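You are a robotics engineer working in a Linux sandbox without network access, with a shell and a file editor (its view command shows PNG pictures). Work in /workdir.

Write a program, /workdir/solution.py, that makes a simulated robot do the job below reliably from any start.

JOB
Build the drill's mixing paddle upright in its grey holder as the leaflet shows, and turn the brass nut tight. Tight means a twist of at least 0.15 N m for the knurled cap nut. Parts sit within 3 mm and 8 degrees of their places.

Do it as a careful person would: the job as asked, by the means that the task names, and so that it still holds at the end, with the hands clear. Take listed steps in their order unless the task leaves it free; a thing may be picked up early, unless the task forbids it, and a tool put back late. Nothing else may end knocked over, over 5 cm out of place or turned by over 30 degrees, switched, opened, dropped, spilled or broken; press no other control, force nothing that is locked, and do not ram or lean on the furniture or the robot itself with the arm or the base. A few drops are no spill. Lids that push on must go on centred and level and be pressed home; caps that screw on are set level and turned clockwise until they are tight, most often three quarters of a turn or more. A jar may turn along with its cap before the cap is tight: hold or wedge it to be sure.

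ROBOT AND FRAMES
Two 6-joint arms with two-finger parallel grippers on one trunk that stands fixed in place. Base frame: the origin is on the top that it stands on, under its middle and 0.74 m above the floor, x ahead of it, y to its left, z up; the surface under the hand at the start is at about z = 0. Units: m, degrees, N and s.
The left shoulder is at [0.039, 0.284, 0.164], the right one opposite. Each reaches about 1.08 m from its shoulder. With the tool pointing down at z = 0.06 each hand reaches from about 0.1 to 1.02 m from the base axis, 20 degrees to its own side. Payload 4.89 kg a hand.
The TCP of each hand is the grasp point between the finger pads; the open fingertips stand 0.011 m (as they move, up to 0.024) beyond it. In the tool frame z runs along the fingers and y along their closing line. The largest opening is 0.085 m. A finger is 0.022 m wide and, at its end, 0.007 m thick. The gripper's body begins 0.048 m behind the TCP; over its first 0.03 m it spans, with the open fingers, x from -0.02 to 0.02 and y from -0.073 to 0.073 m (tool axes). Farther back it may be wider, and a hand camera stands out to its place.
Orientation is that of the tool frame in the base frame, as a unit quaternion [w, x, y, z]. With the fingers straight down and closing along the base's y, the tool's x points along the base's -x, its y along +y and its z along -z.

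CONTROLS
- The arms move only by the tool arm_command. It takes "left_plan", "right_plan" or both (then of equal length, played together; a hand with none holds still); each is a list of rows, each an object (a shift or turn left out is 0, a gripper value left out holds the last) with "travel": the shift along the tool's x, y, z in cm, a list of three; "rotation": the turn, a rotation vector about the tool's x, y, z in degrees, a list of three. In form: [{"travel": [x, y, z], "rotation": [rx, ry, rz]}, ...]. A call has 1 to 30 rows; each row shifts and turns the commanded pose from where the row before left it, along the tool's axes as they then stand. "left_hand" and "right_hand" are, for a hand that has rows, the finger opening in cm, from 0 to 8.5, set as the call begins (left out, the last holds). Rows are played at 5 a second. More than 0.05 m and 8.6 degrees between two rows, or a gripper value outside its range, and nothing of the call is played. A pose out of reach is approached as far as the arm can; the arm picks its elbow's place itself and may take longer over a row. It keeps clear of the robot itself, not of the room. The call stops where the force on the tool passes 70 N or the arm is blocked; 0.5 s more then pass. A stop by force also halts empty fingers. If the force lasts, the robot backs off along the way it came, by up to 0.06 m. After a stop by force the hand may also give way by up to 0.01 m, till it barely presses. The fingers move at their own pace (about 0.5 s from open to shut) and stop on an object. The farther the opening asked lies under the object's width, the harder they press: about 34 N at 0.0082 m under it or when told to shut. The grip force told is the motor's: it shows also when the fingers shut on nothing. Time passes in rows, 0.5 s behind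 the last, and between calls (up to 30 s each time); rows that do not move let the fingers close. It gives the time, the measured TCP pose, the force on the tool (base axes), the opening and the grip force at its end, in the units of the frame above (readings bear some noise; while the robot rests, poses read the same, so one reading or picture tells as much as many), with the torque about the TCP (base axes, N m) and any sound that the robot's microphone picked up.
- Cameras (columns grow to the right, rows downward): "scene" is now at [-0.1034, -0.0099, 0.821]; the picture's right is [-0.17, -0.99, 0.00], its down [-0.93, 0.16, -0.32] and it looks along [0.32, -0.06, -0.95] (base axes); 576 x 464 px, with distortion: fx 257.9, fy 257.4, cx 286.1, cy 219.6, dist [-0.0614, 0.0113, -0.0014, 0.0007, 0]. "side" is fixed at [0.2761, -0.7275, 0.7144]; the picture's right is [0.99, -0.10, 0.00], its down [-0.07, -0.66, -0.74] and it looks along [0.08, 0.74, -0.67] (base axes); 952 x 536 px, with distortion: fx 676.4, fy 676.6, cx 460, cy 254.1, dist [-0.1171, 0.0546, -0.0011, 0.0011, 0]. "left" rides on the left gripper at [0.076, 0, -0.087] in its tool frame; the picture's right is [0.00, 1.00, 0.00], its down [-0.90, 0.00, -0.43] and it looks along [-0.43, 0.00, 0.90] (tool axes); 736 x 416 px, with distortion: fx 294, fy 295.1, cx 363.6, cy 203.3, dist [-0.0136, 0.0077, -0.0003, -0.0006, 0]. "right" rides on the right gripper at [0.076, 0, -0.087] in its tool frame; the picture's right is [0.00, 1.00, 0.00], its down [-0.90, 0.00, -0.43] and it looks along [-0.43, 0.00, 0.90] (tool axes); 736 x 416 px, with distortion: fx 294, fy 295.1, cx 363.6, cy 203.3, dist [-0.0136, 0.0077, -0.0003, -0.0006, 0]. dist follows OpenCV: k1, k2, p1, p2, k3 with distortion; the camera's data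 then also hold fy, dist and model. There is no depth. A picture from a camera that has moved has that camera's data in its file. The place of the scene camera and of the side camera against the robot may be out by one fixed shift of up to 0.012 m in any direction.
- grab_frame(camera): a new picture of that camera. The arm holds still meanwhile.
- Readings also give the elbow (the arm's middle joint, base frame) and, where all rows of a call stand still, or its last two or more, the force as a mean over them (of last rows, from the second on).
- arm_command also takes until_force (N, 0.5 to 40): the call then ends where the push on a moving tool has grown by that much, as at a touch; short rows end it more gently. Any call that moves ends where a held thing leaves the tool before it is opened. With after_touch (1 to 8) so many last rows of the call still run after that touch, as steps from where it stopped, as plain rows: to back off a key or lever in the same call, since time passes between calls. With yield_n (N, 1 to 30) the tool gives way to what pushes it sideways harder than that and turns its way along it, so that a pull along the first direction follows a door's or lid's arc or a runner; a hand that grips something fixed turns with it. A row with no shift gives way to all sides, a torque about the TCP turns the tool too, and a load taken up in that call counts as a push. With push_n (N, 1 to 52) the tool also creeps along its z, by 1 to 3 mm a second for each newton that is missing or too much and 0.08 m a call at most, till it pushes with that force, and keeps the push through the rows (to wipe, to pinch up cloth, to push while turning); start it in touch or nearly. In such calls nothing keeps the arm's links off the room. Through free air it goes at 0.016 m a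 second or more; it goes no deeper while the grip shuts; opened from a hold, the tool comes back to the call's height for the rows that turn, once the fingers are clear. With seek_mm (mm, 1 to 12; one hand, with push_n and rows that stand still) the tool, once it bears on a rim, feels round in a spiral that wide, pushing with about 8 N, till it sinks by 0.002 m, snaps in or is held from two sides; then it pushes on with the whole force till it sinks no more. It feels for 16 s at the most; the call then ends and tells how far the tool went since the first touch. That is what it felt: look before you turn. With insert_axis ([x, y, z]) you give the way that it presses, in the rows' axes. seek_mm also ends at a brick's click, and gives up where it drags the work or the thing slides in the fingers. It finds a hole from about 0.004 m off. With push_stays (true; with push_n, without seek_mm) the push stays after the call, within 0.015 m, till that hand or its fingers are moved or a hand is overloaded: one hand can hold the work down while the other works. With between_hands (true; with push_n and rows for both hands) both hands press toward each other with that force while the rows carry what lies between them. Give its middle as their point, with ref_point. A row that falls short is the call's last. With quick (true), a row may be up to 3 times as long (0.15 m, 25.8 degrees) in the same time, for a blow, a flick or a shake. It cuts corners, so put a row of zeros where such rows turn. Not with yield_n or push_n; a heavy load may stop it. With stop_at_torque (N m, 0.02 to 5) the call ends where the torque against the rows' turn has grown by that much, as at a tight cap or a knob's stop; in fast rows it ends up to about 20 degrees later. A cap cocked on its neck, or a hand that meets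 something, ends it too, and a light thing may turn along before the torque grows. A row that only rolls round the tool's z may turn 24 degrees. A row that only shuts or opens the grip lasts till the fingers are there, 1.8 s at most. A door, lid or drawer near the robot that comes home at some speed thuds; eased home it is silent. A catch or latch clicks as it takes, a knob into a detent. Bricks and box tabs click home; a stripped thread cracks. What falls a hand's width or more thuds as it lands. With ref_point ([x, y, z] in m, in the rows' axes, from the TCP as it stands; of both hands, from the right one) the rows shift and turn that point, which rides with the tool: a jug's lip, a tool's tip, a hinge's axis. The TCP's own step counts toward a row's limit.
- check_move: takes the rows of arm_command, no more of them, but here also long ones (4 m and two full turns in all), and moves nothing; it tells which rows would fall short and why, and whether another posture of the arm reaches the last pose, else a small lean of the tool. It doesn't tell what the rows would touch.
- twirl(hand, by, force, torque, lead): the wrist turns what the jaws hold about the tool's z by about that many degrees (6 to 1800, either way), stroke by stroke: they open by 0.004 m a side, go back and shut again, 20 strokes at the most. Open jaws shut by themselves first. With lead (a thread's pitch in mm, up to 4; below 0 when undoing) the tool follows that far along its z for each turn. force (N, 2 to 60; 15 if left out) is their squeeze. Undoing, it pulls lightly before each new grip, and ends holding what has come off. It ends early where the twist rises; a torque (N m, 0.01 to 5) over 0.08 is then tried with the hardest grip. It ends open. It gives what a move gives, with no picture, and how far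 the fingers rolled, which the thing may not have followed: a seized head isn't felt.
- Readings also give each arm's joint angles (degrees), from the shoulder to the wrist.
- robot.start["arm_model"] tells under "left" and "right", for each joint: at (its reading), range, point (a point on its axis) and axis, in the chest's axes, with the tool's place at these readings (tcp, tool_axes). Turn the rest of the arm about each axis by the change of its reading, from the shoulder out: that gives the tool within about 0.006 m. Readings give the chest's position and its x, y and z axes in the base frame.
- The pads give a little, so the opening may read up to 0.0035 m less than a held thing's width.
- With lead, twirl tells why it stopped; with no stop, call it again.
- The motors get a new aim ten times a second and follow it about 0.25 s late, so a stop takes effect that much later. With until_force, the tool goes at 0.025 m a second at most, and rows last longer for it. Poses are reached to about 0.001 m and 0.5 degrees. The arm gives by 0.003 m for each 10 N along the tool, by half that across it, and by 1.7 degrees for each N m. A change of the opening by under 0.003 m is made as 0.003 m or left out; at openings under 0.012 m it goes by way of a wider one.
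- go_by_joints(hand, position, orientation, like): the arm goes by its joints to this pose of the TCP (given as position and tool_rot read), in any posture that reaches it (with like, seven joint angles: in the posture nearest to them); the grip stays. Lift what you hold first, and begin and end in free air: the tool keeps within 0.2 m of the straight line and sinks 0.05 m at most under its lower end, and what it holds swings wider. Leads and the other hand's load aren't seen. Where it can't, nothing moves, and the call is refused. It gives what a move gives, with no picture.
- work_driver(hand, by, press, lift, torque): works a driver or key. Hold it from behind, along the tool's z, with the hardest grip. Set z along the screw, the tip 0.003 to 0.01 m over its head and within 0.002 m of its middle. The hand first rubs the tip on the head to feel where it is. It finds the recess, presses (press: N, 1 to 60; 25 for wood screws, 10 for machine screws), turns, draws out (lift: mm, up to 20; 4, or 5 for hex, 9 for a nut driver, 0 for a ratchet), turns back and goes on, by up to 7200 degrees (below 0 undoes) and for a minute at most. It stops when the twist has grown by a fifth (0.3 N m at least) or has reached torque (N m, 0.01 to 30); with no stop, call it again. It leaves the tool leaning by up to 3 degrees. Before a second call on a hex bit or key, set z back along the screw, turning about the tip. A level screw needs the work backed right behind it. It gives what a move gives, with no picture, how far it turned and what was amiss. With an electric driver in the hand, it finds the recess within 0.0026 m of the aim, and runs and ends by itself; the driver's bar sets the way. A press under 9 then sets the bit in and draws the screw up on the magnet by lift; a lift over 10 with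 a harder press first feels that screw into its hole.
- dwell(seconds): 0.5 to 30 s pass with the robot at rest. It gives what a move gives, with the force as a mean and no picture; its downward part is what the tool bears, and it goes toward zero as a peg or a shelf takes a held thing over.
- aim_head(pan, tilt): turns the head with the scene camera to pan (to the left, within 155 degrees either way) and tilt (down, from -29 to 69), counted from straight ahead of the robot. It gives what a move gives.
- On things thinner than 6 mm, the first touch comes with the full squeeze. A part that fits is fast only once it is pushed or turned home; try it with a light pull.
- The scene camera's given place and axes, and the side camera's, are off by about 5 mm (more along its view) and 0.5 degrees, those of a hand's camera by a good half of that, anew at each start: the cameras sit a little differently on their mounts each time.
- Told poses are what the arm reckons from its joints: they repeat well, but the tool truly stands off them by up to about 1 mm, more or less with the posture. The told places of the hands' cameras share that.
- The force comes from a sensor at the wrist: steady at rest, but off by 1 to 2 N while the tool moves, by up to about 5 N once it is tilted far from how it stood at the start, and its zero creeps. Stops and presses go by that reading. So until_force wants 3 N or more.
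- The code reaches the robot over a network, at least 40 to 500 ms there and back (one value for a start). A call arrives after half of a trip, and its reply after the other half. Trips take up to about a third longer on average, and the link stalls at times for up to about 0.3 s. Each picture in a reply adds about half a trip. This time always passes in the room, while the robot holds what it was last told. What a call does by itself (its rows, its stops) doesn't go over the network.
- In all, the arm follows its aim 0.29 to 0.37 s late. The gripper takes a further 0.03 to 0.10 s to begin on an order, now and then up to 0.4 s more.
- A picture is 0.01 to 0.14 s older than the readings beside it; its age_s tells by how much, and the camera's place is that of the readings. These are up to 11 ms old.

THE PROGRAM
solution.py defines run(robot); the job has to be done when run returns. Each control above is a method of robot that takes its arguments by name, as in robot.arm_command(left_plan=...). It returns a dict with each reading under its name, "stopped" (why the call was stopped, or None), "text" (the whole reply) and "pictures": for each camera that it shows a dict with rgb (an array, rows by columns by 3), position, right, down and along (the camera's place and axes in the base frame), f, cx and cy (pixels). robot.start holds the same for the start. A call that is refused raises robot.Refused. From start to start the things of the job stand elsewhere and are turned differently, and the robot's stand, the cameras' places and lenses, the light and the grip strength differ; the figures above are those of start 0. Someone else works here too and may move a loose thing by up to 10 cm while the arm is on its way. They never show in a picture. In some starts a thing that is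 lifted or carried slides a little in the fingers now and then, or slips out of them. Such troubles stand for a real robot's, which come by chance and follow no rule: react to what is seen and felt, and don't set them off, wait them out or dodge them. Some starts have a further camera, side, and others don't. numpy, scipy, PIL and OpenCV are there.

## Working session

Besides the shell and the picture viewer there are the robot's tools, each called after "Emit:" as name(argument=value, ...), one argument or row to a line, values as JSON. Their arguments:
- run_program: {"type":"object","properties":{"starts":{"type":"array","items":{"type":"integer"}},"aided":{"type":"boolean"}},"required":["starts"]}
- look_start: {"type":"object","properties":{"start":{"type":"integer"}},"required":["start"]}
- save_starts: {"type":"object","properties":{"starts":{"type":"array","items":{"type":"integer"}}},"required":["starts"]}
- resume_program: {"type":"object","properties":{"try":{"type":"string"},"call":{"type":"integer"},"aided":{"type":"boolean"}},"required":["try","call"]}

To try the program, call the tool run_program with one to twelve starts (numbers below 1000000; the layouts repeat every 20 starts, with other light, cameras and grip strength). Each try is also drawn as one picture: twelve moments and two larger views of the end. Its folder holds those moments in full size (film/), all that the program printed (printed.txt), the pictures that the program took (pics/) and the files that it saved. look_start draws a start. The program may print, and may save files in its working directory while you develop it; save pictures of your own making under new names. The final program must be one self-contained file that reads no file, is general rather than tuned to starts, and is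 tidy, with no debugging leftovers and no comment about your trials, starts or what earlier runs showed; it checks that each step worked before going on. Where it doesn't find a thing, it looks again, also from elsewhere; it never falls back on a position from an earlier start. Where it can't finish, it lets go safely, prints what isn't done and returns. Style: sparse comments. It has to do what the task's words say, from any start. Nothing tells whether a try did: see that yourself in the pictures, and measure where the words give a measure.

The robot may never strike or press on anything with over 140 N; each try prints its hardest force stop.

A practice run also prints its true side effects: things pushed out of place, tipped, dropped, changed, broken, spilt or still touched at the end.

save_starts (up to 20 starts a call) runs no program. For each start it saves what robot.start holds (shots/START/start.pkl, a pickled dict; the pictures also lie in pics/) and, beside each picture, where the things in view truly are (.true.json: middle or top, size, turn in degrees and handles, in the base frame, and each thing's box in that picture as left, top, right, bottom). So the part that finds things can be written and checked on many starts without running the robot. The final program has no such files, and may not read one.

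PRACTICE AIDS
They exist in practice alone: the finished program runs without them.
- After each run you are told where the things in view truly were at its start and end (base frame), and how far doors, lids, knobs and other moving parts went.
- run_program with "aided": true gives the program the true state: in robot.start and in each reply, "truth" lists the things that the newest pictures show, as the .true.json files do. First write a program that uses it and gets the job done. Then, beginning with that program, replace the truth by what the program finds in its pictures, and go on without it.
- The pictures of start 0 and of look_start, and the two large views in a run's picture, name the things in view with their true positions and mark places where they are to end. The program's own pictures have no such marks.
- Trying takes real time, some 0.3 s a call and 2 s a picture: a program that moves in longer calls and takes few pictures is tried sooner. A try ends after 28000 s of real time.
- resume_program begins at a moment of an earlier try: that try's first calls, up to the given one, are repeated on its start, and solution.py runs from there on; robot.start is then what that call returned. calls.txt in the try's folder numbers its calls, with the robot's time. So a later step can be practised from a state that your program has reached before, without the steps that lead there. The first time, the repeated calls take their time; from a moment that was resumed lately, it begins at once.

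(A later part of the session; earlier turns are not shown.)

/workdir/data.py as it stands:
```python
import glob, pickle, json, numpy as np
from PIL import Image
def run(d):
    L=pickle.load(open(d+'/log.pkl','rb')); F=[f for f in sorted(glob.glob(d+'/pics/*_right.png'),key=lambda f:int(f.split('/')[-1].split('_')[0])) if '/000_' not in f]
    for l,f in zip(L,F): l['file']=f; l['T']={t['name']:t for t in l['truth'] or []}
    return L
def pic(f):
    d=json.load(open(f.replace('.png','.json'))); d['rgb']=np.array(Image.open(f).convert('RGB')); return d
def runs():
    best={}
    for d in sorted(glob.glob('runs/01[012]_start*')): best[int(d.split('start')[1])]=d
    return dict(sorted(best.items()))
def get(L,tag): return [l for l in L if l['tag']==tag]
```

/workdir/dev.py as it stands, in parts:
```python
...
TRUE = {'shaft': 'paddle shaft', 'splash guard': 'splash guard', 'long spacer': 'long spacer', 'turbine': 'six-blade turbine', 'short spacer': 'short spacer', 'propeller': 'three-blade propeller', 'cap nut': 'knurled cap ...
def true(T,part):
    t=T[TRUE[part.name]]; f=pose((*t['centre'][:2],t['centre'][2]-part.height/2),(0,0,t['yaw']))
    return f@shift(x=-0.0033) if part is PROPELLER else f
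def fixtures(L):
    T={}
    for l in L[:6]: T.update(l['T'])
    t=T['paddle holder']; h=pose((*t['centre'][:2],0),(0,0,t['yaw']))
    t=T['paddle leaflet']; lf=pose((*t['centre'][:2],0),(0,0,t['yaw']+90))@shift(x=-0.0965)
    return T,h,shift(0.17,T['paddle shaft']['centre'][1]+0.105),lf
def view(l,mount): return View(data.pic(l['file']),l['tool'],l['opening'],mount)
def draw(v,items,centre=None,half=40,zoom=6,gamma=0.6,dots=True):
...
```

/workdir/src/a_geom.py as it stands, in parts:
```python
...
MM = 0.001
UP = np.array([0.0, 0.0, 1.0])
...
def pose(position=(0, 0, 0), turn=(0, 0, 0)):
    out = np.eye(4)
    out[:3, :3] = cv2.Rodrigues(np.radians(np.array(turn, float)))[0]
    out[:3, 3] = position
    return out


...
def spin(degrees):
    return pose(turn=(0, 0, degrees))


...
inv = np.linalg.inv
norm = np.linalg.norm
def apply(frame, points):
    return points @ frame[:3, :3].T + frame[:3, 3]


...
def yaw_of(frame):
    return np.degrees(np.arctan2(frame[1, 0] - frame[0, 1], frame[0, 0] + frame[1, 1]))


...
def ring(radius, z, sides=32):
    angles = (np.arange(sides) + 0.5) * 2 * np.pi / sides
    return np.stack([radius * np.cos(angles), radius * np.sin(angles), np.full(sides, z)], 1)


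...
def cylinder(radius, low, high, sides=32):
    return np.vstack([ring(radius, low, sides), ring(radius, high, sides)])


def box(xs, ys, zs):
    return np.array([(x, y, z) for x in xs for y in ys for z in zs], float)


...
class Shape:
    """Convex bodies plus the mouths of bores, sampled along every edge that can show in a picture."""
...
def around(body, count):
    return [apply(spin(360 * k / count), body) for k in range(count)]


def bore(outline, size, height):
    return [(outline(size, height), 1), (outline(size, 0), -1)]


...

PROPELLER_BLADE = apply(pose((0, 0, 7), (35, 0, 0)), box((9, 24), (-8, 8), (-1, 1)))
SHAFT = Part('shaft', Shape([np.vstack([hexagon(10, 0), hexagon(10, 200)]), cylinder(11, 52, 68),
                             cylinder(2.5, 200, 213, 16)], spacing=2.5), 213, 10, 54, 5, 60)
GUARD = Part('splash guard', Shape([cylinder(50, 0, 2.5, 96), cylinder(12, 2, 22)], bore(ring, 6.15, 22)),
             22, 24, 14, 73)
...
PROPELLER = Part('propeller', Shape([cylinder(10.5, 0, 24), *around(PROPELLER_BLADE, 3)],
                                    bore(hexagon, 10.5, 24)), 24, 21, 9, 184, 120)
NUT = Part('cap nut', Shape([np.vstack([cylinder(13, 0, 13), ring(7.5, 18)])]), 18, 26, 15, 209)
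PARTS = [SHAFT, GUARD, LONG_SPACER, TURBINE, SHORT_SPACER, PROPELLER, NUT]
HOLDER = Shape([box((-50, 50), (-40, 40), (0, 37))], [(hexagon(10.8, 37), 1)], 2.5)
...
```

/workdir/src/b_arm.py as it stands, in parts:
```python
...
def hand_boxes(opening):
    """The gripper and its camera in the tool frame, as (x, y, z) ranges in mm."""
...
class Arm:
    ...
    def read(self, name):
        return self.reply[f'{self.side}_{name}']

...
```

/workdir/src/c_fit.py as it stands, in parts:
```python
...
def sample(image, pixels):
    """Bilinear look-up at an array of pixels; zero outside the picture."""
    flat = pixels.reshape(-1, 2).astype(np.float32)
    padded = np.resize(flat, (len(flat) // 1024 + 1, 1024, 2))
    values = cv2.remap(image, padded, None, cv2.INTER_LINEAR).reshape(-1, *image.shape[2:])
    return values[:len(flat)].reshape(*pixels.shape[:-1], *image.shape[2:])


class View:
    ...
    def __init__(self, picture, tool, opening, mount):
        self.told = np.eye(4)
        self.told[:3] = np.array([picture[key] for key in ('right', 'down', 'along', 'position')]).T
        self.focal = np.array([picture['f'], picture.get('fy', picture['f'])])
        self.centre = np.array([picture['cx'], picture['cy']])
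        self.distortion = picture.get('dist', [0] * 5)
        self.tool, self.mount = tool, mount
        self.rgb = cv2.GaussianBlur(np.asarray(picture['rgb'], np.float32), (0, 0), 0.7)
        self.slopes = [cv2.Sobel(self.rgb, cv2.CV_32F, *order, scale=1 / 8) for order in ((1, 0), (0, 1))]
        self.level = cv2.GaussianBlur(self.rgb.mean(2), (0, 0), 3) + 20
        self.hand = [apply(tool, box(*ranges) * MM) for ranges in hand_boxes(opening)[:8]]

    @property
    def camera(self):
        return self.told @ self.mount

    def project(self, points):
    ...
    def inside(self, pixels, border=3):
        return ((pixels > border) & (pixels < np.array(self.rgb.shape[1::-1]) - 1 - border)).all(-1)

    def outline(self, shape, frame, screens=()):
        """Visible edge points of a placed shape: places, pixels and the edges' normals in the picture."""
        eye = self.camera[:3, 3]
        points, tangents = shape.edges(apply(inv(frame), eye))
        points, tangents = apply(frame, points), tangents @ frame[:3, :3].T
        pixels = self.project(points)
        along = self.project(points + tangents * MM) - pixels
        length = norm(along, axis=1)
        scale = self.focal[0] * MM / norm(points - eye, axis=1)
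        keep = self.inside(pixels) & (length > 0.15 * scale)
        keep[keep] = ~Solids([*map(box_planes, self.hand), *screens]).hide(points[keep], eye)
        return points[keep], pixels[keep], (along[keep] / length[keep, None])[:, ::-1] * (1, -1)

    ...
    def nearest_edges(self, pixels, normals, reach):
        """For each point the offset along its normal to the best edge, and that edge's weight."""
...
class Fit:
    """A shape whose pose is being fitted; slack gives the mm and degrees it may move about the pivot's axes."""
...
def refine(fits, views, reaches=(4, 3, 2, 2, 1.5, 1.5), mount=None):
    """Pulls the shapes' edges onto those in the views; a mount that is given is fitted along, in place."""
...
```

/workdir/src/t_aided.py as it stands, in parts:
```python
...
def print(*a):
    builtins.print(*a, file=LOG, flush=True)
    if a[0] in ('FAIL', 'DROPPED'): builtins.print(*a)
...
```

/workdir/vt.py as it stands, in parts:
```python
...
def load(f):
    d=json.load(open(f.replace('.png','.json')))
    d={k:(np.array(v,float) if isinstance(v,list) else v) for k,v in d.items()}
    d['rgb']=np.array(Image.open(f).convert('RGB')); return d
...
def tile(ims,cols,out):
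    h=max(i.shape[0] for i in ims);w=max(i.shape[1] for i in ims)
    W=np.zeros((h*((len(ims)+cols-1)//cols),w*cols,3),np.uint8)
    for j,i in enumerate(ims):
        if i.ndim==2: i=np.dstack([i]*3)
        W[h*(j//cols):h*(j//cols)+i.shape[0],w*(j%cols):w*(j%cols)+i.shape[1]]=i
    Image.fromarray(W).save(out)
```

```bash
cd /workdir && cat vt.py mont.py; ls runs; ls runs/012*/ | head -30; ls shots/3 shots/3/pics; cat shots/3/pics/*scene.true.json | head -c 3000
```

```text
import numpy as np, json, cv2, glob
from PIL import Image
def load(f):
    d=json.load(open(f.replace('.png','.json')))
    d={k:(np.array(v,float) if isinstance(v,list) else v) for k,v in d.items()}
    d['rgb']=np.array(Image.open(f).convert('RGB')); return d
def proj(c,P):
    d=np.asarray(P,float)-c['position']; z=d@c['along']; x=d@c['right']/z; y=d@c['down']/z
    k1,k2,p1,p2,k3=c['dist']; r=x*x+y*y; s=1+k1*r+k2*r*r+k3*r**3
    return np.stack([c['f']*(x*s+2*p1*x*y+p2*(r+2*x*x))+c['cx'],c['fy']*(y*s+p1*(r+2*y*y)+2*p2*x*y)+c['cy']],-1)
def rect(c,o,u,v,half,res,grid=0.005,gain=1.0):
    hu,hv=half if isinstance(half,tuple) else (half,half)
    a=np.arange(-hu,hu+res/2,res); b=np.arange(-hv,hv+res/2,res); A,B=np.meshgrid(a,b)
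    P=np.array(o)+A[...,None]*np.array(u)+B[...,None]*np.array(v)
    uv=proj(c,P).astype(np.float32)
    im=cv2.remap(c['rgb'],uv[...,0],uv[...,1],cv2.INTER_CUBIC)
    im=np.clip((im/255.)**0.7*255*gain,0,255).astype(np.uint8)
    if grid:
        for g in np.arange(-(hu//grid)*grid,hu,grid):
            for h in np.arange(-(hv//grid)*grid,hv,grid):
                i,j=int(round((h+hv)/res)),int(round((g+hu)/res))
                im[max(i-1,0):i+1,max(j-1,0):j+1]=(0,255,0) if abs(g)>1e-6 and abs(h)>1e-6 else (255,0,255)
    return im
def tile(ims,cols,out):
    h=max(i.shape[0] for i in ims);w=max(i.shape[1] for i in ims)
    W=np.zeros((h*((len(ims)+cols-1)//cols),w*cols,3),np.uint8)
    for j,i in enumerate(ims):
        if i.ndim==2: i=np.dstack([i]*3)
        W[h*(j//cols):h*(j//cols)+i.shape[0],w*(j%cols):w*(j%cols)+i.shape[1]]=i
    Image.fromarray(W).save(out)
import sys
from PIL import Image
def mont(files, out, cols=2, rot=0, scale=1, crop=None):
    ims=[Image.open(f).convert('RGB') for f in files]
    if crop: ims=[i.crop(crop) for i in ims]
    if rot: ims=[i.rotate(rot,expand=True) for i in ims]
    ims=[i.resize((int(i.width*scale),int(i.height*scale)),Image.LANCZOS) for i in ims]
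    w=max(i.width for i in ims);h=max(i.height for i in ims)
    W=Image.new('RGB',(w*cols,h*((len(ims)+cols-1)//cols)))
    for j,i in enumerate(ims): W.paste(i,(w*(j%cols),h*(j//cols)))
    W.save(out)
002_start0
003_start0
004_start0
005_start0
006_start0
007_start0
008_start0
009_start0
010_start1
010_start3
011_start11
011_start3
011_start6
011_start7
011_start8
011_start9
012_start10
012_start12
012_start13
012_start14
012_start15
012_start16
012_start2
012_start4
012_start5
012_start7
012_start8
012_start9
runs/012_start10/:
calls.txt
film
film.png
log.pkl
log.txt
pics
printed.txt
solution.py

runs/012_start12/:
calls.txt
film
film.png
log.pkl
log.txt
pics
printed.txt
solution.py

runs/012_start13/:
calls.txt
film
film.png
log.pkl
log.txt
pics
printed.txt
solution.py

shots/3:
pics
start.pkl

shots/3/pics:
000_left.json
000_left.png
000_left.true.json
000_right.json
000_right.png
000_right.true.json
000_scene.json
000_scene.png
000_scene.true.json
000_side.json
000_side.png
000_side.true.json
{"time_s": 0.0, "things": [{"name": "paddle holder", "centre": [0.195, -0.188, 0.019], "size": [0.1, 0.08, 0.037], "yaw": -91.0, "tilt": 0, "foot_top_z": [0.0, 0.037], "box": [339, 347, 387, 400]}, {"name": "paddle shaft", "centre": [0.225, -0.03, 0.114], "size": [0.022, 0.022, 0.213], "yaw": -90.0, "tilt": 0, "foot_top_z": [0.008, 0.221], "box": [348, 291, 366, 309]}, {"name": "splash guard", "centre": [0.249, 0.231, 0.017], "size": [0.1, 0.1, 0.022], "yaw": -178.0, "tilt": 7, "foot_top_z": [0.0, 0.034], "box": [305, 201, 341, 233]}, {"name": "long spacer", "centre": [0.23, 0.045, 0.031], "size": [0.018, 0.018, 0.045], "yaw": -90.0, "tilt": 0, "foot_top_z": [0.008, 0.053], "box": [337, 274, 346, 284]}, {"name": "six-blade turbine", "centre": [0.109, 0.276, 0.012], "size": [0.054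, 0.048, 0.024], "yaw": -175.0, "tilt": 0, "foot_top_z": [0.0, 0.024], "box": [261, 214, 279, 227]}, {"name": "short spacer", "centre": [0.162, -0.022, 0.018], "size": [0.018, 0.018, 0.02], "yaw": 179.0, "tilt": 0, "foot_top_z": [0.008, 0.028], "box": [322, 308, 330, 316]}, {"name": "three-blade propeller", "centre": [0.105, 0.077, 0.02], "size": [0.039, 0.044, 0.024], "yaw": -70.0, "tilt": 0, "foot_top_z": [0.008, 0.032], "box": [282, 274, 299, 291]}, {"name": "knurled cap nut", "centre": [0.079, -0.106, 0.009], "size": [0.026, 0.026, 0.018], "yaw": 99.0, "tilt": 0, "foot_top_z": [0.0, 0.018], "box": [301, 351, 311, 362]}, {"name": "paddle leaflet", "centre": [0.458, 0.088, 0.133], "size": [0.42, 0.193, 0.265], "yaw": -97.0, "tilt": 0, "foot_top_z": [0.0, 0.265], "box": [358, 117, 507, 323]}]}
```

View /workdir/v/a.png

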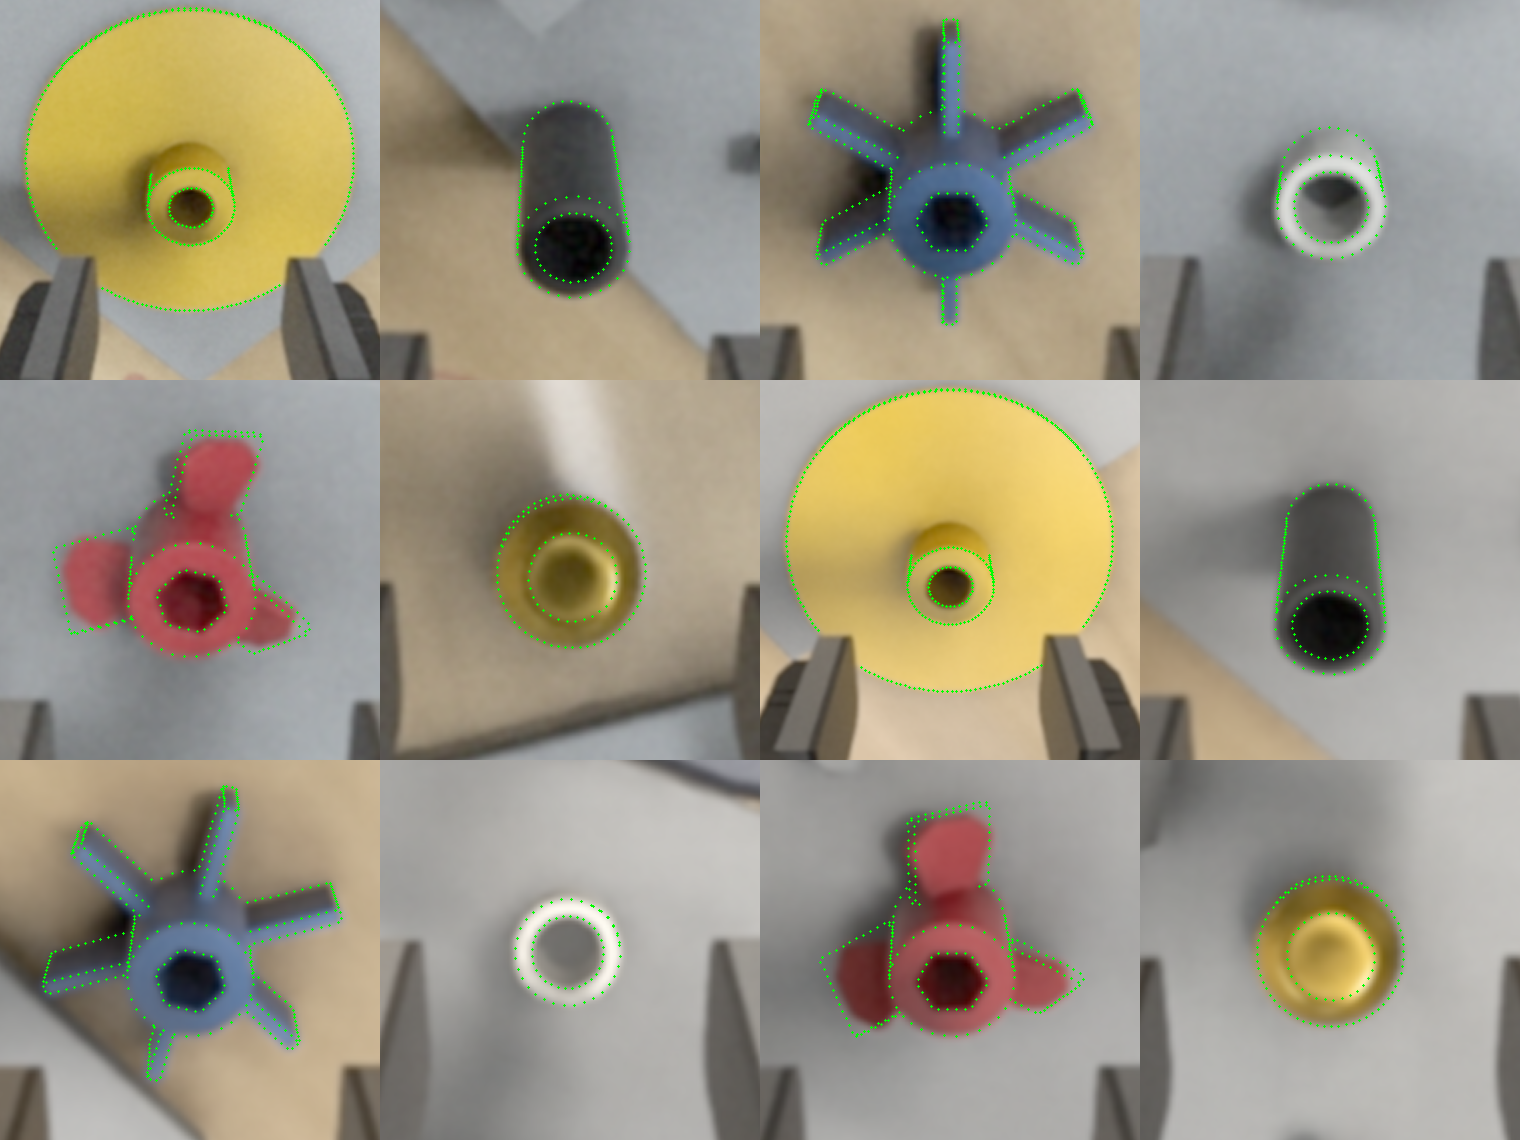

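```bash
cd /workdir && cat > t4.py <<'E'
from dev import *
import pickle
M=pickle.load(open('mounts.pkl','rb')); ims=[]
for n in (2,4,10):
    L=data.run(data.runs()[n])
    for part,tag in ((PROPELLER,'shut'),(PROPELLER,'over'),(NUT,'shut'),(NUT,'over')):
        ll=data.get(L,part.name+':'+tag)
        if not ll: ims.append(np.zeros((380,380,3),np.uint8)); continue
        l=ll[-1]; v=view(l,M[n]); f=true(l['T'],part)
        ims.append(draw(v,[(part.shape,f)],apply(f,UP*part.height/2),half=65,zoom=190/65,dots=n!=10))
tile(ims,4,'v/a.png')
E
python3 t4.py
```

```text
(no output)
```

View /workdir/v/a.png

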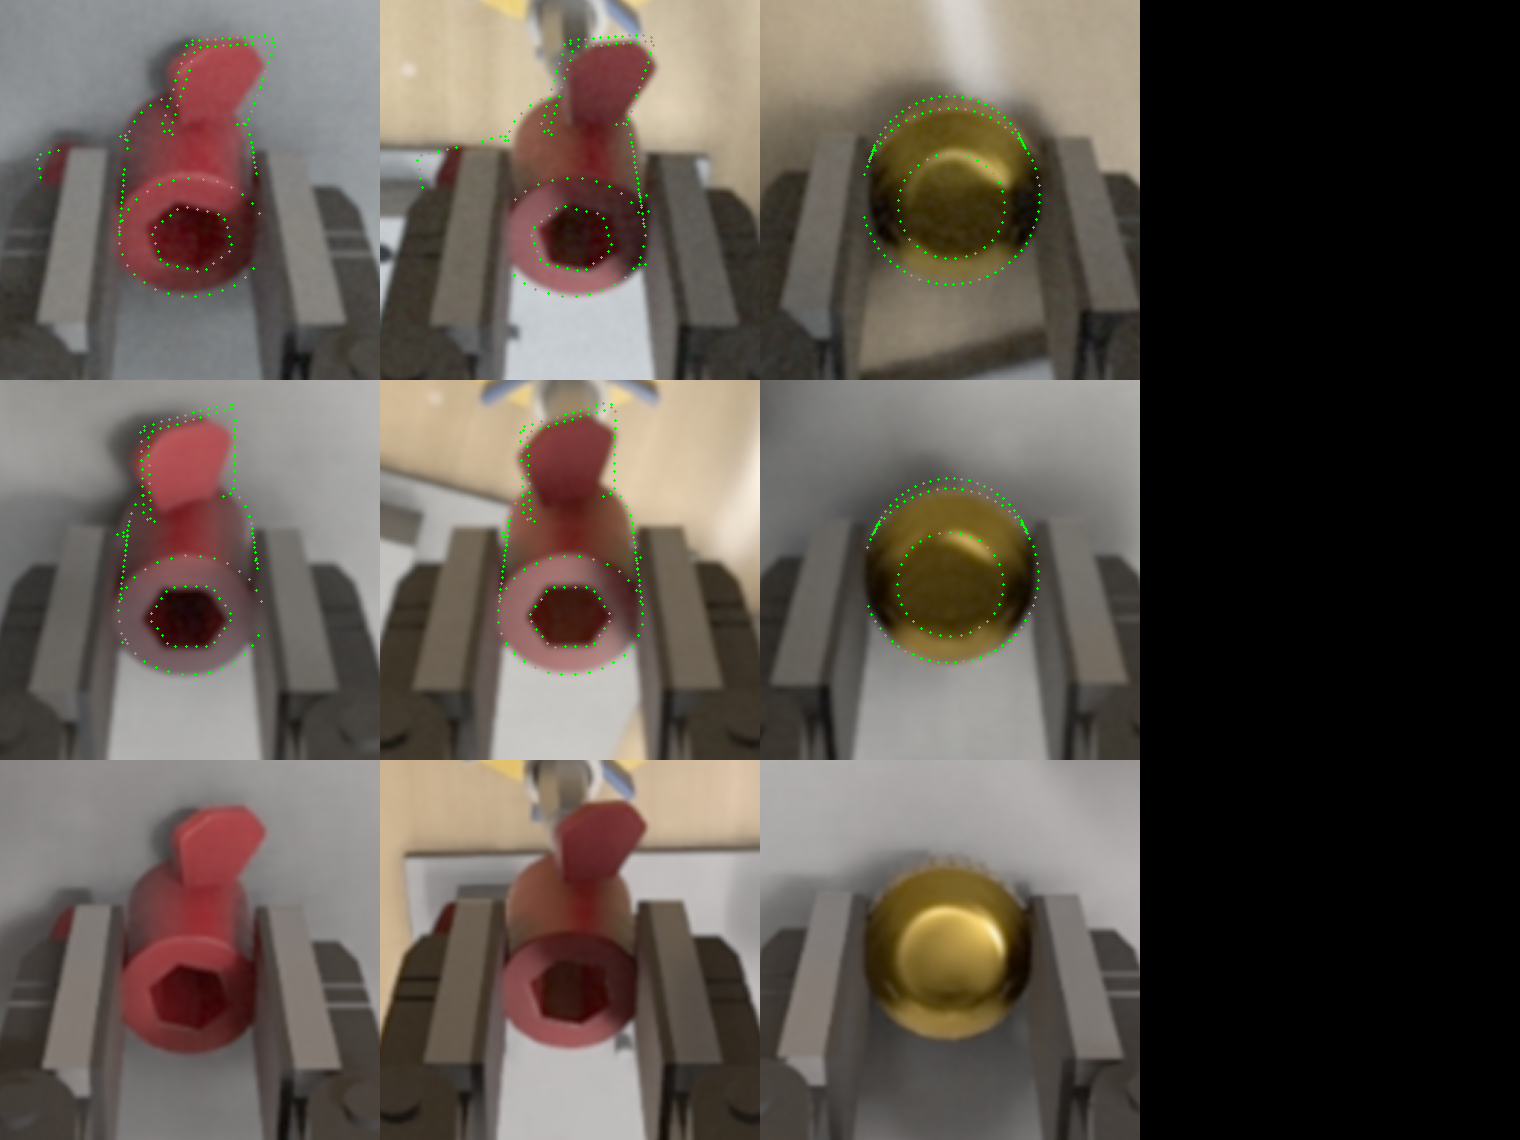

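```bash
cd /workdir && cat > t5.py <<'E'
from dev import *
import pickle, sys
from scipy.optimize import minimize
M=pickle.load(open('mounts.pkl','rb'))
part={'p':PROPELLER,'n':NUT}[sys.argv[1]]
S=[]
for n in (1,2,4,7,8,9,10,12,13,15):
    L=data.run(data.runs()[n])
    a=data.get(L,part.name+':pre'); b=data.get(L,part.name+':side'); c=data.get(L,part.name+':shut')
    if not a or a[-1]['T'][TRUE[part.name]]['tilt']>0: continue
    vs=[view(a[-1],M[n]),view(b[-1],M[n])]
    S.append((vs,true(a[-1]['T'],part)))
    if c: S.append(([view(c[-1],M[n])],true(c[-1]['T'],part)))
def shape(p):
    if part is PROPELLER:
        w0,r1,w1,r2,w2,ang,z,th=p
        b=np.array([(r,s*w,t) for r,w in ((9,w0),(r1,w1),(r2,w2)) for s in (-1,1) for t in (-th,th)])
        return Shape([cylinder(10.5,0,24),*around(apply(pose((0,0,z),(ang*1.0,0,0)),b),3)],bore(hexagon,10.5,24))
    r,z1,r2,z2=p
    return Shape([np.vstack([cylinder(r,0,z1),ring(r2,z2)])])
fr=[f for _,f in S]
def cost(p):
    sh=shape(p); tot=[]
    for (vs,_),f in zip(S,fr):
        for v in vs:
            _,px,nr=v.outline(sh,f)
            g,w=v.nearest_edges(px,nr,2.5); tot.append(np.mean(w*np.exp(-(g/0.9)**2)))
    return -np.mean(tot)
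p=np.array([5,18,8.5,23.5,4.5,35,7,1.0]) if part is PROPELLER else np.array([12.7,12,7.5,18.0])
for it in range(3):
    sh=shape(p); F=[refine([Fit(sh,f,(2,2,0.3,.1,.1,3))],vs) for vs,f in S]; fr=[f.frame for f in F]
    print('chg',np.mean([f.change for f in F],0)*[1e3,1e3,1e3,57,57,57],np.mean([f.support for f in F]))
    st=np.array([1,1,1,1,1,5,1,.4]) if part is PROPELLER else np.array([.4,1.5,.5,1])
    r=minimize(cost,p,method='Nelder-Mead',options=dict(initial_simplex=np.vstack([p,p+np.diag(st)]),maxfev=220)); p=r.x; print(p,r.fun,flush=True)
E
(python3 t5.py p > /tmp/p.txt &) ; python3 t5.py n; sleep 60; cat /tmp/p.txt
```

```text
chg [-0.22 -0.15  0.05  0.   -0.    0.1 ] 0.6326497485002958
[12.75 12.13  7.68 17.82] -0.6437500996770235
chg [-0.21 -0.16  0.02  0.   -0.    0.06] 0.6438037741735135
[12.74 12.32  7.72 17.85] -0.6458260309970997
chg [-0.2  -0.16  0.02 -0.   -0.    0.06] 0.6474918043429617
[12.72 12.44  7.73 17.94] -0.647484545863115
chg [ 0.09 -0.19 -0.06  0.   -0.    0.03] 0.6536445989556685
[ 5.01 19.35  8.81 23.1   3.92 34.74  6.98  0.96] -0.7041754687006558
chg [ 0.1  -0.18 -0.04  0.01 -0.   -0.08] 0.717105907792602
[ 4.87 19.39  8.69 23.09  3.84 32.76  7.02  0.9 ] -0.713008965834168
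chg [ 0.09 -0.18 -0.04  0.   -0.   -0.14] 0.7206872449659305
[ 4.82 19.39  8.68 23.09  3.81 32.74  7.04  0.87] -0.7138314097307334
```

```bash
cd /workdir && python3 - <<'E'
s=open('src/a_geom.py').read()
s=s.replace("PROPELLER_BLADE = apply(pose((0, 0, 7), (35, 0, 0)), box((9, 24), (-8, 8), (-1, 1)))",
"""PROPELLER_BLADE = apply(pose((0, 0, 7), (33, 0, 0)), np.vstack(
    [box((radius,), (-half, half), (-0.9, 0.9)) for radius, half in ((9, 4.8), (19.4, 8.7), (23.1, 3.8))]))""")
s=s.replace("cylinder(12, 2, 22)","cylinder(12, 2.5, 22)")
s=s.replace("np.vstack([cylinder(13, 0, 13), ring(7.5, 18)])","np.vstack([cylinder(12.75, 0, 12.4), ring(7.7, 18)])")
open('src/a_geom.py','w').write(s)
E
cat > t6.py <<'E'
from dev import *
import pickle
M=pickle.load(open('mounts.pkl','rb'))
def mask(v,shape,frame):
    m=np.zeros(v.rgb.shape[:2],np.uint8)
    for c in shape.corners: cv2.fillConvexPoly(m,cv2.convexHull(v.project(apply(frame,c)).round().astype(np.int32)),1)
    return m
def feat(p):
    l=np.log(p+8); return np.stack([l[...,0]-l[...,1],l[...,2]-l[...,1],l.mean(-1)],-1)
out={}
for n,d in data.runs().items():
    L=data.run(d); T,h,b,lf=fixtures(L); rows=[]
    for l in L[:6]:
        v=view(l,M[n]); F=feat(v.rgb)
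        g=box(np.arange(0.05,0.33,0.01),np.arange(-0.4,0.45,0.01),(0,)); loc=apply(inv(b),g); onb=(abs(loc[:,0])<0.09)&(abs(loc[:,1])<0.13); offb=(abs(loc[:,0])>0.11)|(abs(loc[:,1])>0.15)
        px=v.project(g); ins=v.inside(px)&(px[:,1]<300); f=sample(F,px)
        wood=np.median(f[ins&offb],0); board=np.median(f[ins&onb],0) if (ins&onb).sum()>30 else wood*np.nan
        rows.append(np.r_[wood,board-wood])
        for p in PARTS:
            if TRUE[p.name] not in l['T']: continue
            m=cv2.erode(mask(v,p.shape,true(l['T'],p)),np.ones((3,3),np.uint8))>0; m[300:]=0
            if m.sum()>20: out.setdefault(p.name,[]).append(np.percentile(F[m]-wood,[15,50,85],axis=0))
        m=cv2.erode(mask(v,HOLDER,h),np.ones((5,5),np.uint8))>0; m[300:]=0
        if m.sum()>200: out.setdefault('holder',[]).append(np.percentile(F[m]-wood,[15,50,85],axis=0))
    rows=np.array(rows); print(n,'wood',np.nanmean(rows[:,:3],0),'sd',np.nanstd(rows[:,:3],0),'board',np.nanmean(rows[:,3:],0),'sd',np.nanstd(rows[:,3:],0))
for k,a in out.items():
    a=np.array(a); print(k,len(a),'median: pct5',np.percentile(a[:,1],5,0),'50',np.percentile(a[:,1],50,0),'95',np.percentile(a[:,1],95,0),' lo',np.median(a[:,0],0),'hi',np.median(a[:,2],0))
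E
python3 t6.py
```

```text
1 wood [ 0.18 -0.29  4.92] sd [0.   0.01 0.07] board [-0.18  0.31  0.21] sd [0.01 0.01 0.04]
2 wood [ 0.14 -0.29  4.83] sd [0.01 0.01 0.06] board [-0.18  0.32  0.19] sd [0.01 0.01 0.06]
3 wood [ 0.18 -0.35  4.85] sd [0.   0.01 0.06] board [-0.18  0.31  0.23] sd [0.   0.01 0.04]
4 wood [ 0.19 -0.33  4.86] sd [0.01 0.01 0.08] board [-0.17  0.3   0.19] sd [0.01 0.01 0.04]
5 wood [ 0.15 -0.26  5.07] sd [0.01 0.01 0.12] board [-0.17  0.3   0.21] sd [0.01 0.01 0.05]
6 wood [ 0.18 -0.32  4.93] sd [0.   0.02 0.09] board [-0.17  0.31  0.22] sd [0.01 0.02 0.04]
7 wood [ 0.12 -0.27  4.79] sd [0.   0.01 0.09] board [-0.18  0.31  0.24] sd [0.01 0.01 0.05]
8 wood [ 0.17 -0.27  4.91] sd [0.   0.01 0.04] board [-0.18  0.32  0.19] sd [0.   0.01 0.03]
9 wood [ 0.18 -0.3   4.76] sd [0.   0.01 0.07] board [-0.19  0.3   0.23] sd [0.01 0.01 0.05]
10 wood [ 0.21 -0.32  4.8 ] sd [0.   0.01 0.06] board [-0.18  0.32  0.2 ] sd [0.   0.01 0.04]
11 wood [ 0.22 -0.36  4.94] sd [0.   0.02 0.05] board [-0.17  0.31  0.2 ] sd [0.   0.01 0.05]
12 wood [ 0.17 -0.35  4.85] sd [0.   0.01 0.05] board [-0.18  0.32  0.22] sd [0.01 0.01 0.04]
13 wood [ 0.19 -0.31  4.94] sd [0.01 0.02 0.06] board [-0.17  0.31  0.16] sd [0.01 0.02 0.08]
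14 wood [ 0.21 -0.36  4.99] sd [0.   0.01 0.06] board [-0.17  0.31  0.18] sd [0.   0.01 0.05]
15 wood [ 0.16 -0.28  5.16] sd [0.01 0.01 0.08] board [-0.15  0.27  0.23] sd [0.   0.01 0.08]
16 wood [ 0.14 -0.31  4.94] sd [0.   0.01 0.04] board [-0.17  0.31  0.22] sd [0.01 0.01 0.04]
shaft 81 median: pct5 [-0.16  0.15 -0.31] 50 [-0.11  0.22 -0.18] 95 [-0.06  0.3   0.04]  lo [-0.16  0.11 -0.44] hi [-0.04  0.3   0.07]
long spacer 86 median: pct5 [-0.18  0.15 -1.26] 50 [-0.16  0.3  -1.04] 95 [-0.05  0.33 -0.71]  lo [-0.18  0.26 -1.66] hi [-0.13  0.31 -0.66]
short spacer 82 median: pct5 [-0.17  0.21 -0.31] 50 [-0.15  0.27 -0.06] 95 [-0.11  0.3   0.22]  lo [-0.16  0.25 -0.5 ] hi [-0.14  0.29  0.39]
propeller 83 median: pct5 [ 0.08  0.25 -0.66] 50 [ 0.63  0.33 -0.5 ] 95 [ 0.81  0.36 -0.31]  lo [ 0.43  0.31 -0.86] hi [ 0.97  0.37 -0.07]
cap nut 81 median: pct5 [-0.01 -0.72 -0.68] 50 [ 0.06 -0.53 -0.49] 95 [ 0.13 -0.19 -0.24]  lo [-0.01 -0.75 -0.77] hi [ 0.11 -0.2  -0.03]
holder 80 median: pct5 [-0.27  0.32 -0.65] 50 [-0.26  0.36 -0.49] 95 [-0.23  0.38 -0.3 ]  lo [-0.27  0.31 -0.67] hi [-0.21  0.37 -0.41]
splash guard 80 median: pct5 [-0.1  -0.85 -0.04] 50 [ 0.03 -0.67  0.05] 95 [ 0.05 -0.28  0.28]  lo [ 0.01 -0.79 -0.05] hi [ 0.05 -0.55  0.12]
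turbine 79 median: pct5 [-0.47  0.48 -1.02] 50 [-0.33  0.58 -0.69] 95 [-0.24  0.68 -0.05]  lo [-0.41  0.46 -1.1 ] hi [-0.2   0.66 -0.07]
```

```bash
cd /workdir && python3 - <<'E'
s=open('src/c_fit.py').read()
s=s.replace("""        self.hand = [apply(tool, box(*ranges) * MM) for ranges in hand_boxes(opening)[:8]]
""","""        logs = np.log(self.rgb + 8)
        self.tint = np.dstack([logs[..., 0] - logs[..., 1], logs[..., 2] - logs[..., 1], logs.mean(2)])
        self.hand = [apply(tool, box(*ranges) * MM) for ranges in hand_boxes(opening)[:8]]
        self.clear = 1 - self.cover(self.hand)
""")
s=s.replace("""    def outline(self""","""    def cover(self, bodies):
        mask = np.zeros(self.rgb.shape[:2], np.float32)
        for corners in bodies:
            cv2.fillConvexPoly(mask, cv2.convexHull(self.project(corners).round().astype(np.int32)), 1)
        return mask

    def outline(self""")
open('src/c_fit.py','w').write(s)
E
cat > src/d_find.py <<'E'

# ---------------------------------------------------------------- finding things

CELL = 2 * MM
GROUND = np.stack(np.meshgrid(np.arange(-0.16, 0.52, CELL), np.arange(-0.52, 0.58, CELL), indexing='ij'), -1)


def ramp(values, zero, one):
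    return np.clip((values - zero) / (one - zero), 0, 1).astype(np.float32)


def overhead(views, images, z):
    """The mean of the views' images on the level z, as a map over GROUND."""
    points = np.dstack([GROUND, np.full(GROUND.shape[:2], z)])
    total, count = 0, 0
    for view, image in zip(views, images):
        pixels = view.project(points)
        total = total + sample(image * view.clear, pixels)
        count = count + sample(view.clear, pixels)
    return (total / (count + 0.5)).astype(np.float32)
E
cat > t7.py <<'E'
from dev import *
ims=[]
for n in (1,5,7,13,15,16):
    L=data.run(data.runs()[n]); V=[view(l,np.eye(4)) for l in L[:6]]
    t=time.time()
    g=box(np.arange(0.05,0.33,0.01),np.arange(-0.4,0.45,0.01),(0,))
    tab=np.median(np.vstack([sample(v.tint,v.project(g))[sample(v.clear,v.project(g))>0.99] for v in V]),0)
    m=overhead(V,[ramp(norm(v.tint[...,:2]-tab[:2],axis=2),0.12,0.25) for v in V],0.008); print(tab,time.time()-t)
    c=np.dstack([overhead(V,[v.rgb[...,k] for v in V],0.02) for k in range(3)])
    ims+= [(m*255).astype(np.uint8)[::-1,::-1], np.clip(c*1.2,0,255).astype(np.uint8)[::-1,::-1]]
tile(ims,4,'v/a.png')
E
python3 t7.py
```

```text
[ 0.17 -0.27  4.94] 0.0827484130859375
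[ 0.14 -0.24  5.14] 0.0719153881072998
[ 0.11 -0.25  4.86] 0.07400727272033691
[ 0.18 -0.28  4.98] 0.07489705085754395
[ 0.14 -0.25  5.23] 0.07399487495422363
[ 0.13 -0.27  4.96] 0.07363581657409668
```

View /workdir/v/a.png

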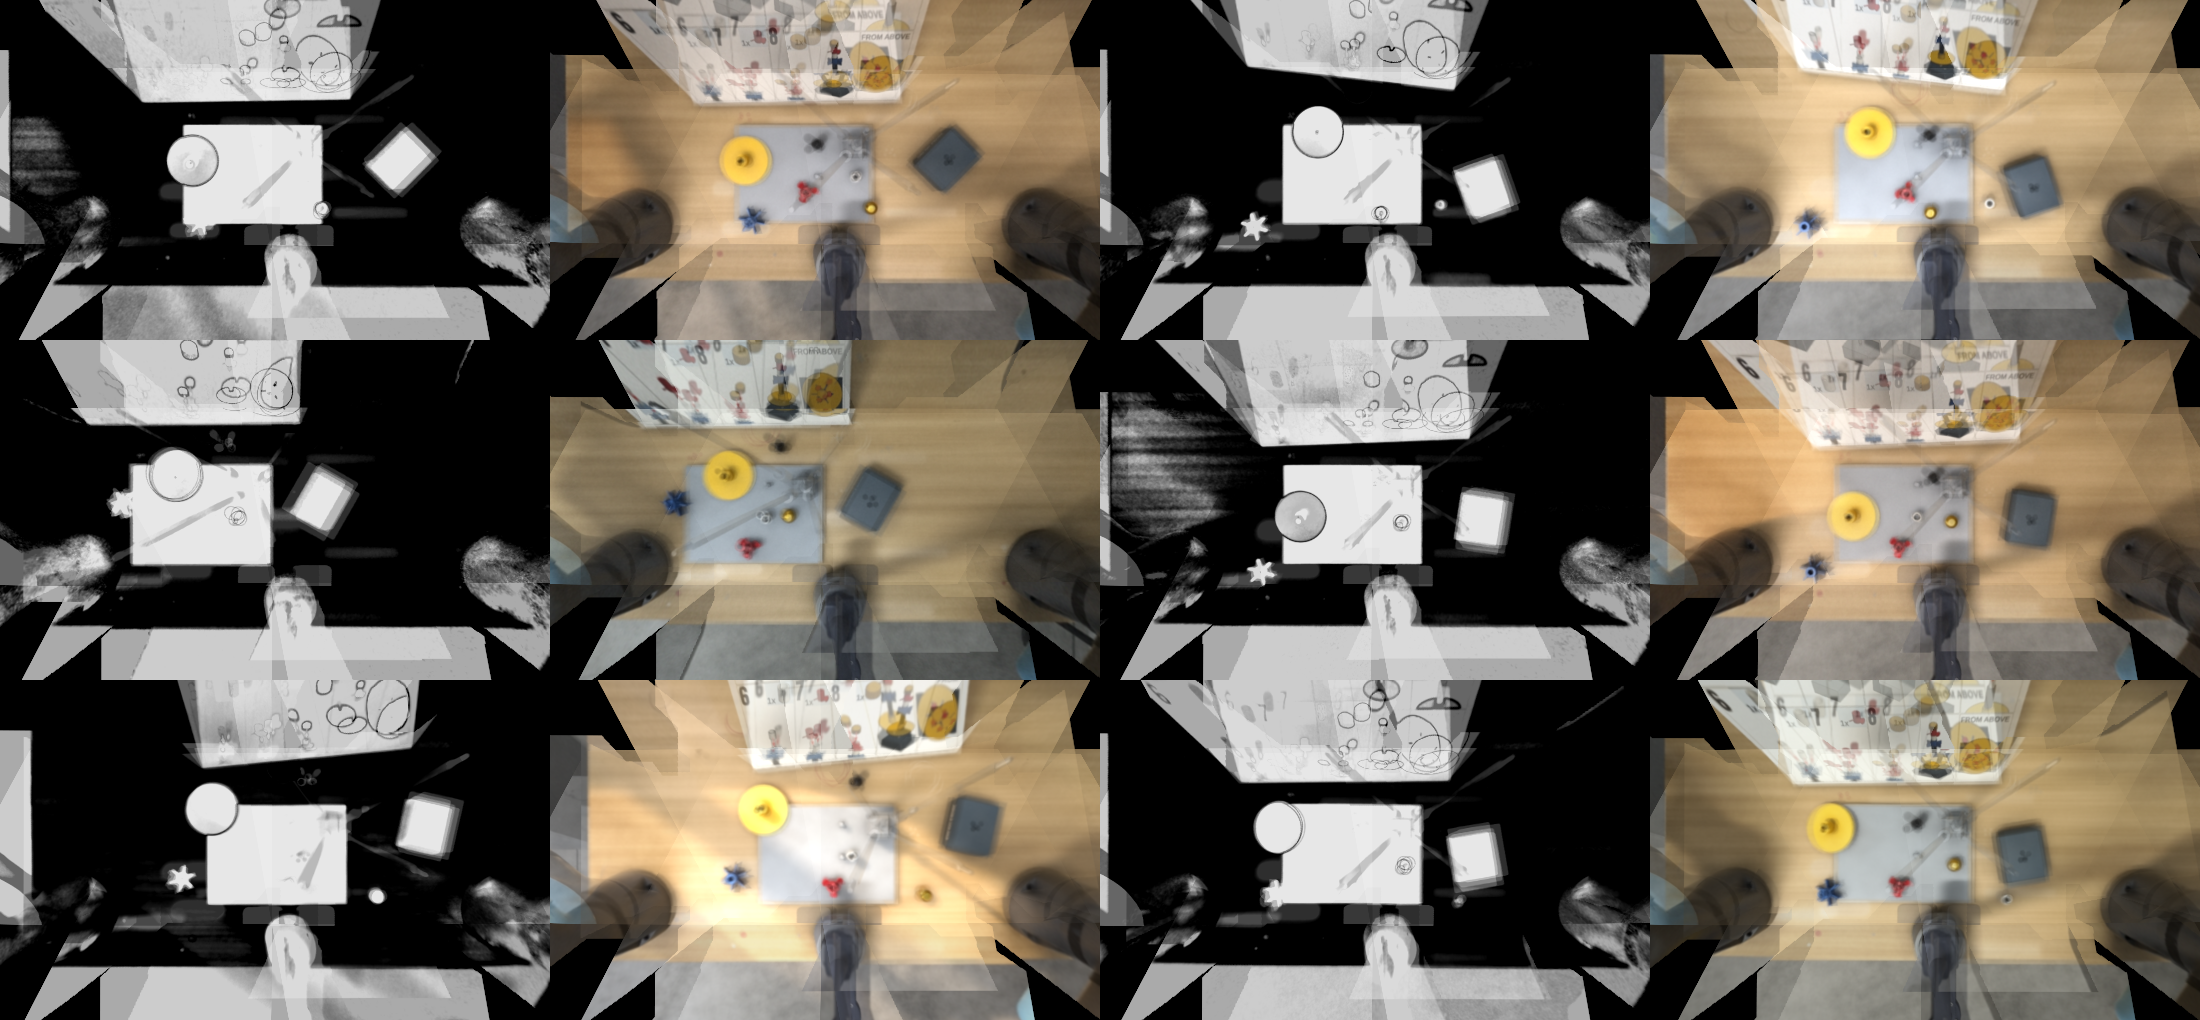

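```bash
cd /workdir && cat > t8.py <<'E'
from dev import *
import pickle
M=pickle.load(open('mounts.pkl','rb')); ims=[]
for n in (1,2,5,7,8,13,15,16):
    L=data.run(data.runs()[n]); T,h,b,lf=fixtures(L); V=[view(l,M[n]) for l in L[:6]]; print(n,round(yaw_of(h)))
    for s in (0,180):
        f=h@spin(s); X,Z=np.meshgrid(np.arange(-0.055,0.055,0.0005),np.arange(0.042,-0.005,-0.0005)); P=apply(f,np.dstack([X,X*0-0.04,Z]))
        def facing(v):
            e=apply(inv(f),v.camera[:3,3])-(0,-0.04,0.018); return -e[1]/norm(e)**2*(sample(v.clear,v.project(P)).mean()>0.9)
        for v in sorted(V,key=facing)[::-1][:2]:
            im=np.clip(sample(v.rgb,v.project(P))*1.3,0,255).astype(np.uint8); cv2.putText(im,'%d %.2f'%(n,facing(v)),(2,12),0,0.4,(0,255,0)); ims.append(im)
tile(ims,4,'v/a.png')
E
python3 t8.py; ls v
```

```text
1 135
2 17
5 19
7 150
8 100
13 -9
15 167
16 10
a.png
b.png
c.png
scenes0.png
scenes1.png
scenes2.png
scenes3.png
```

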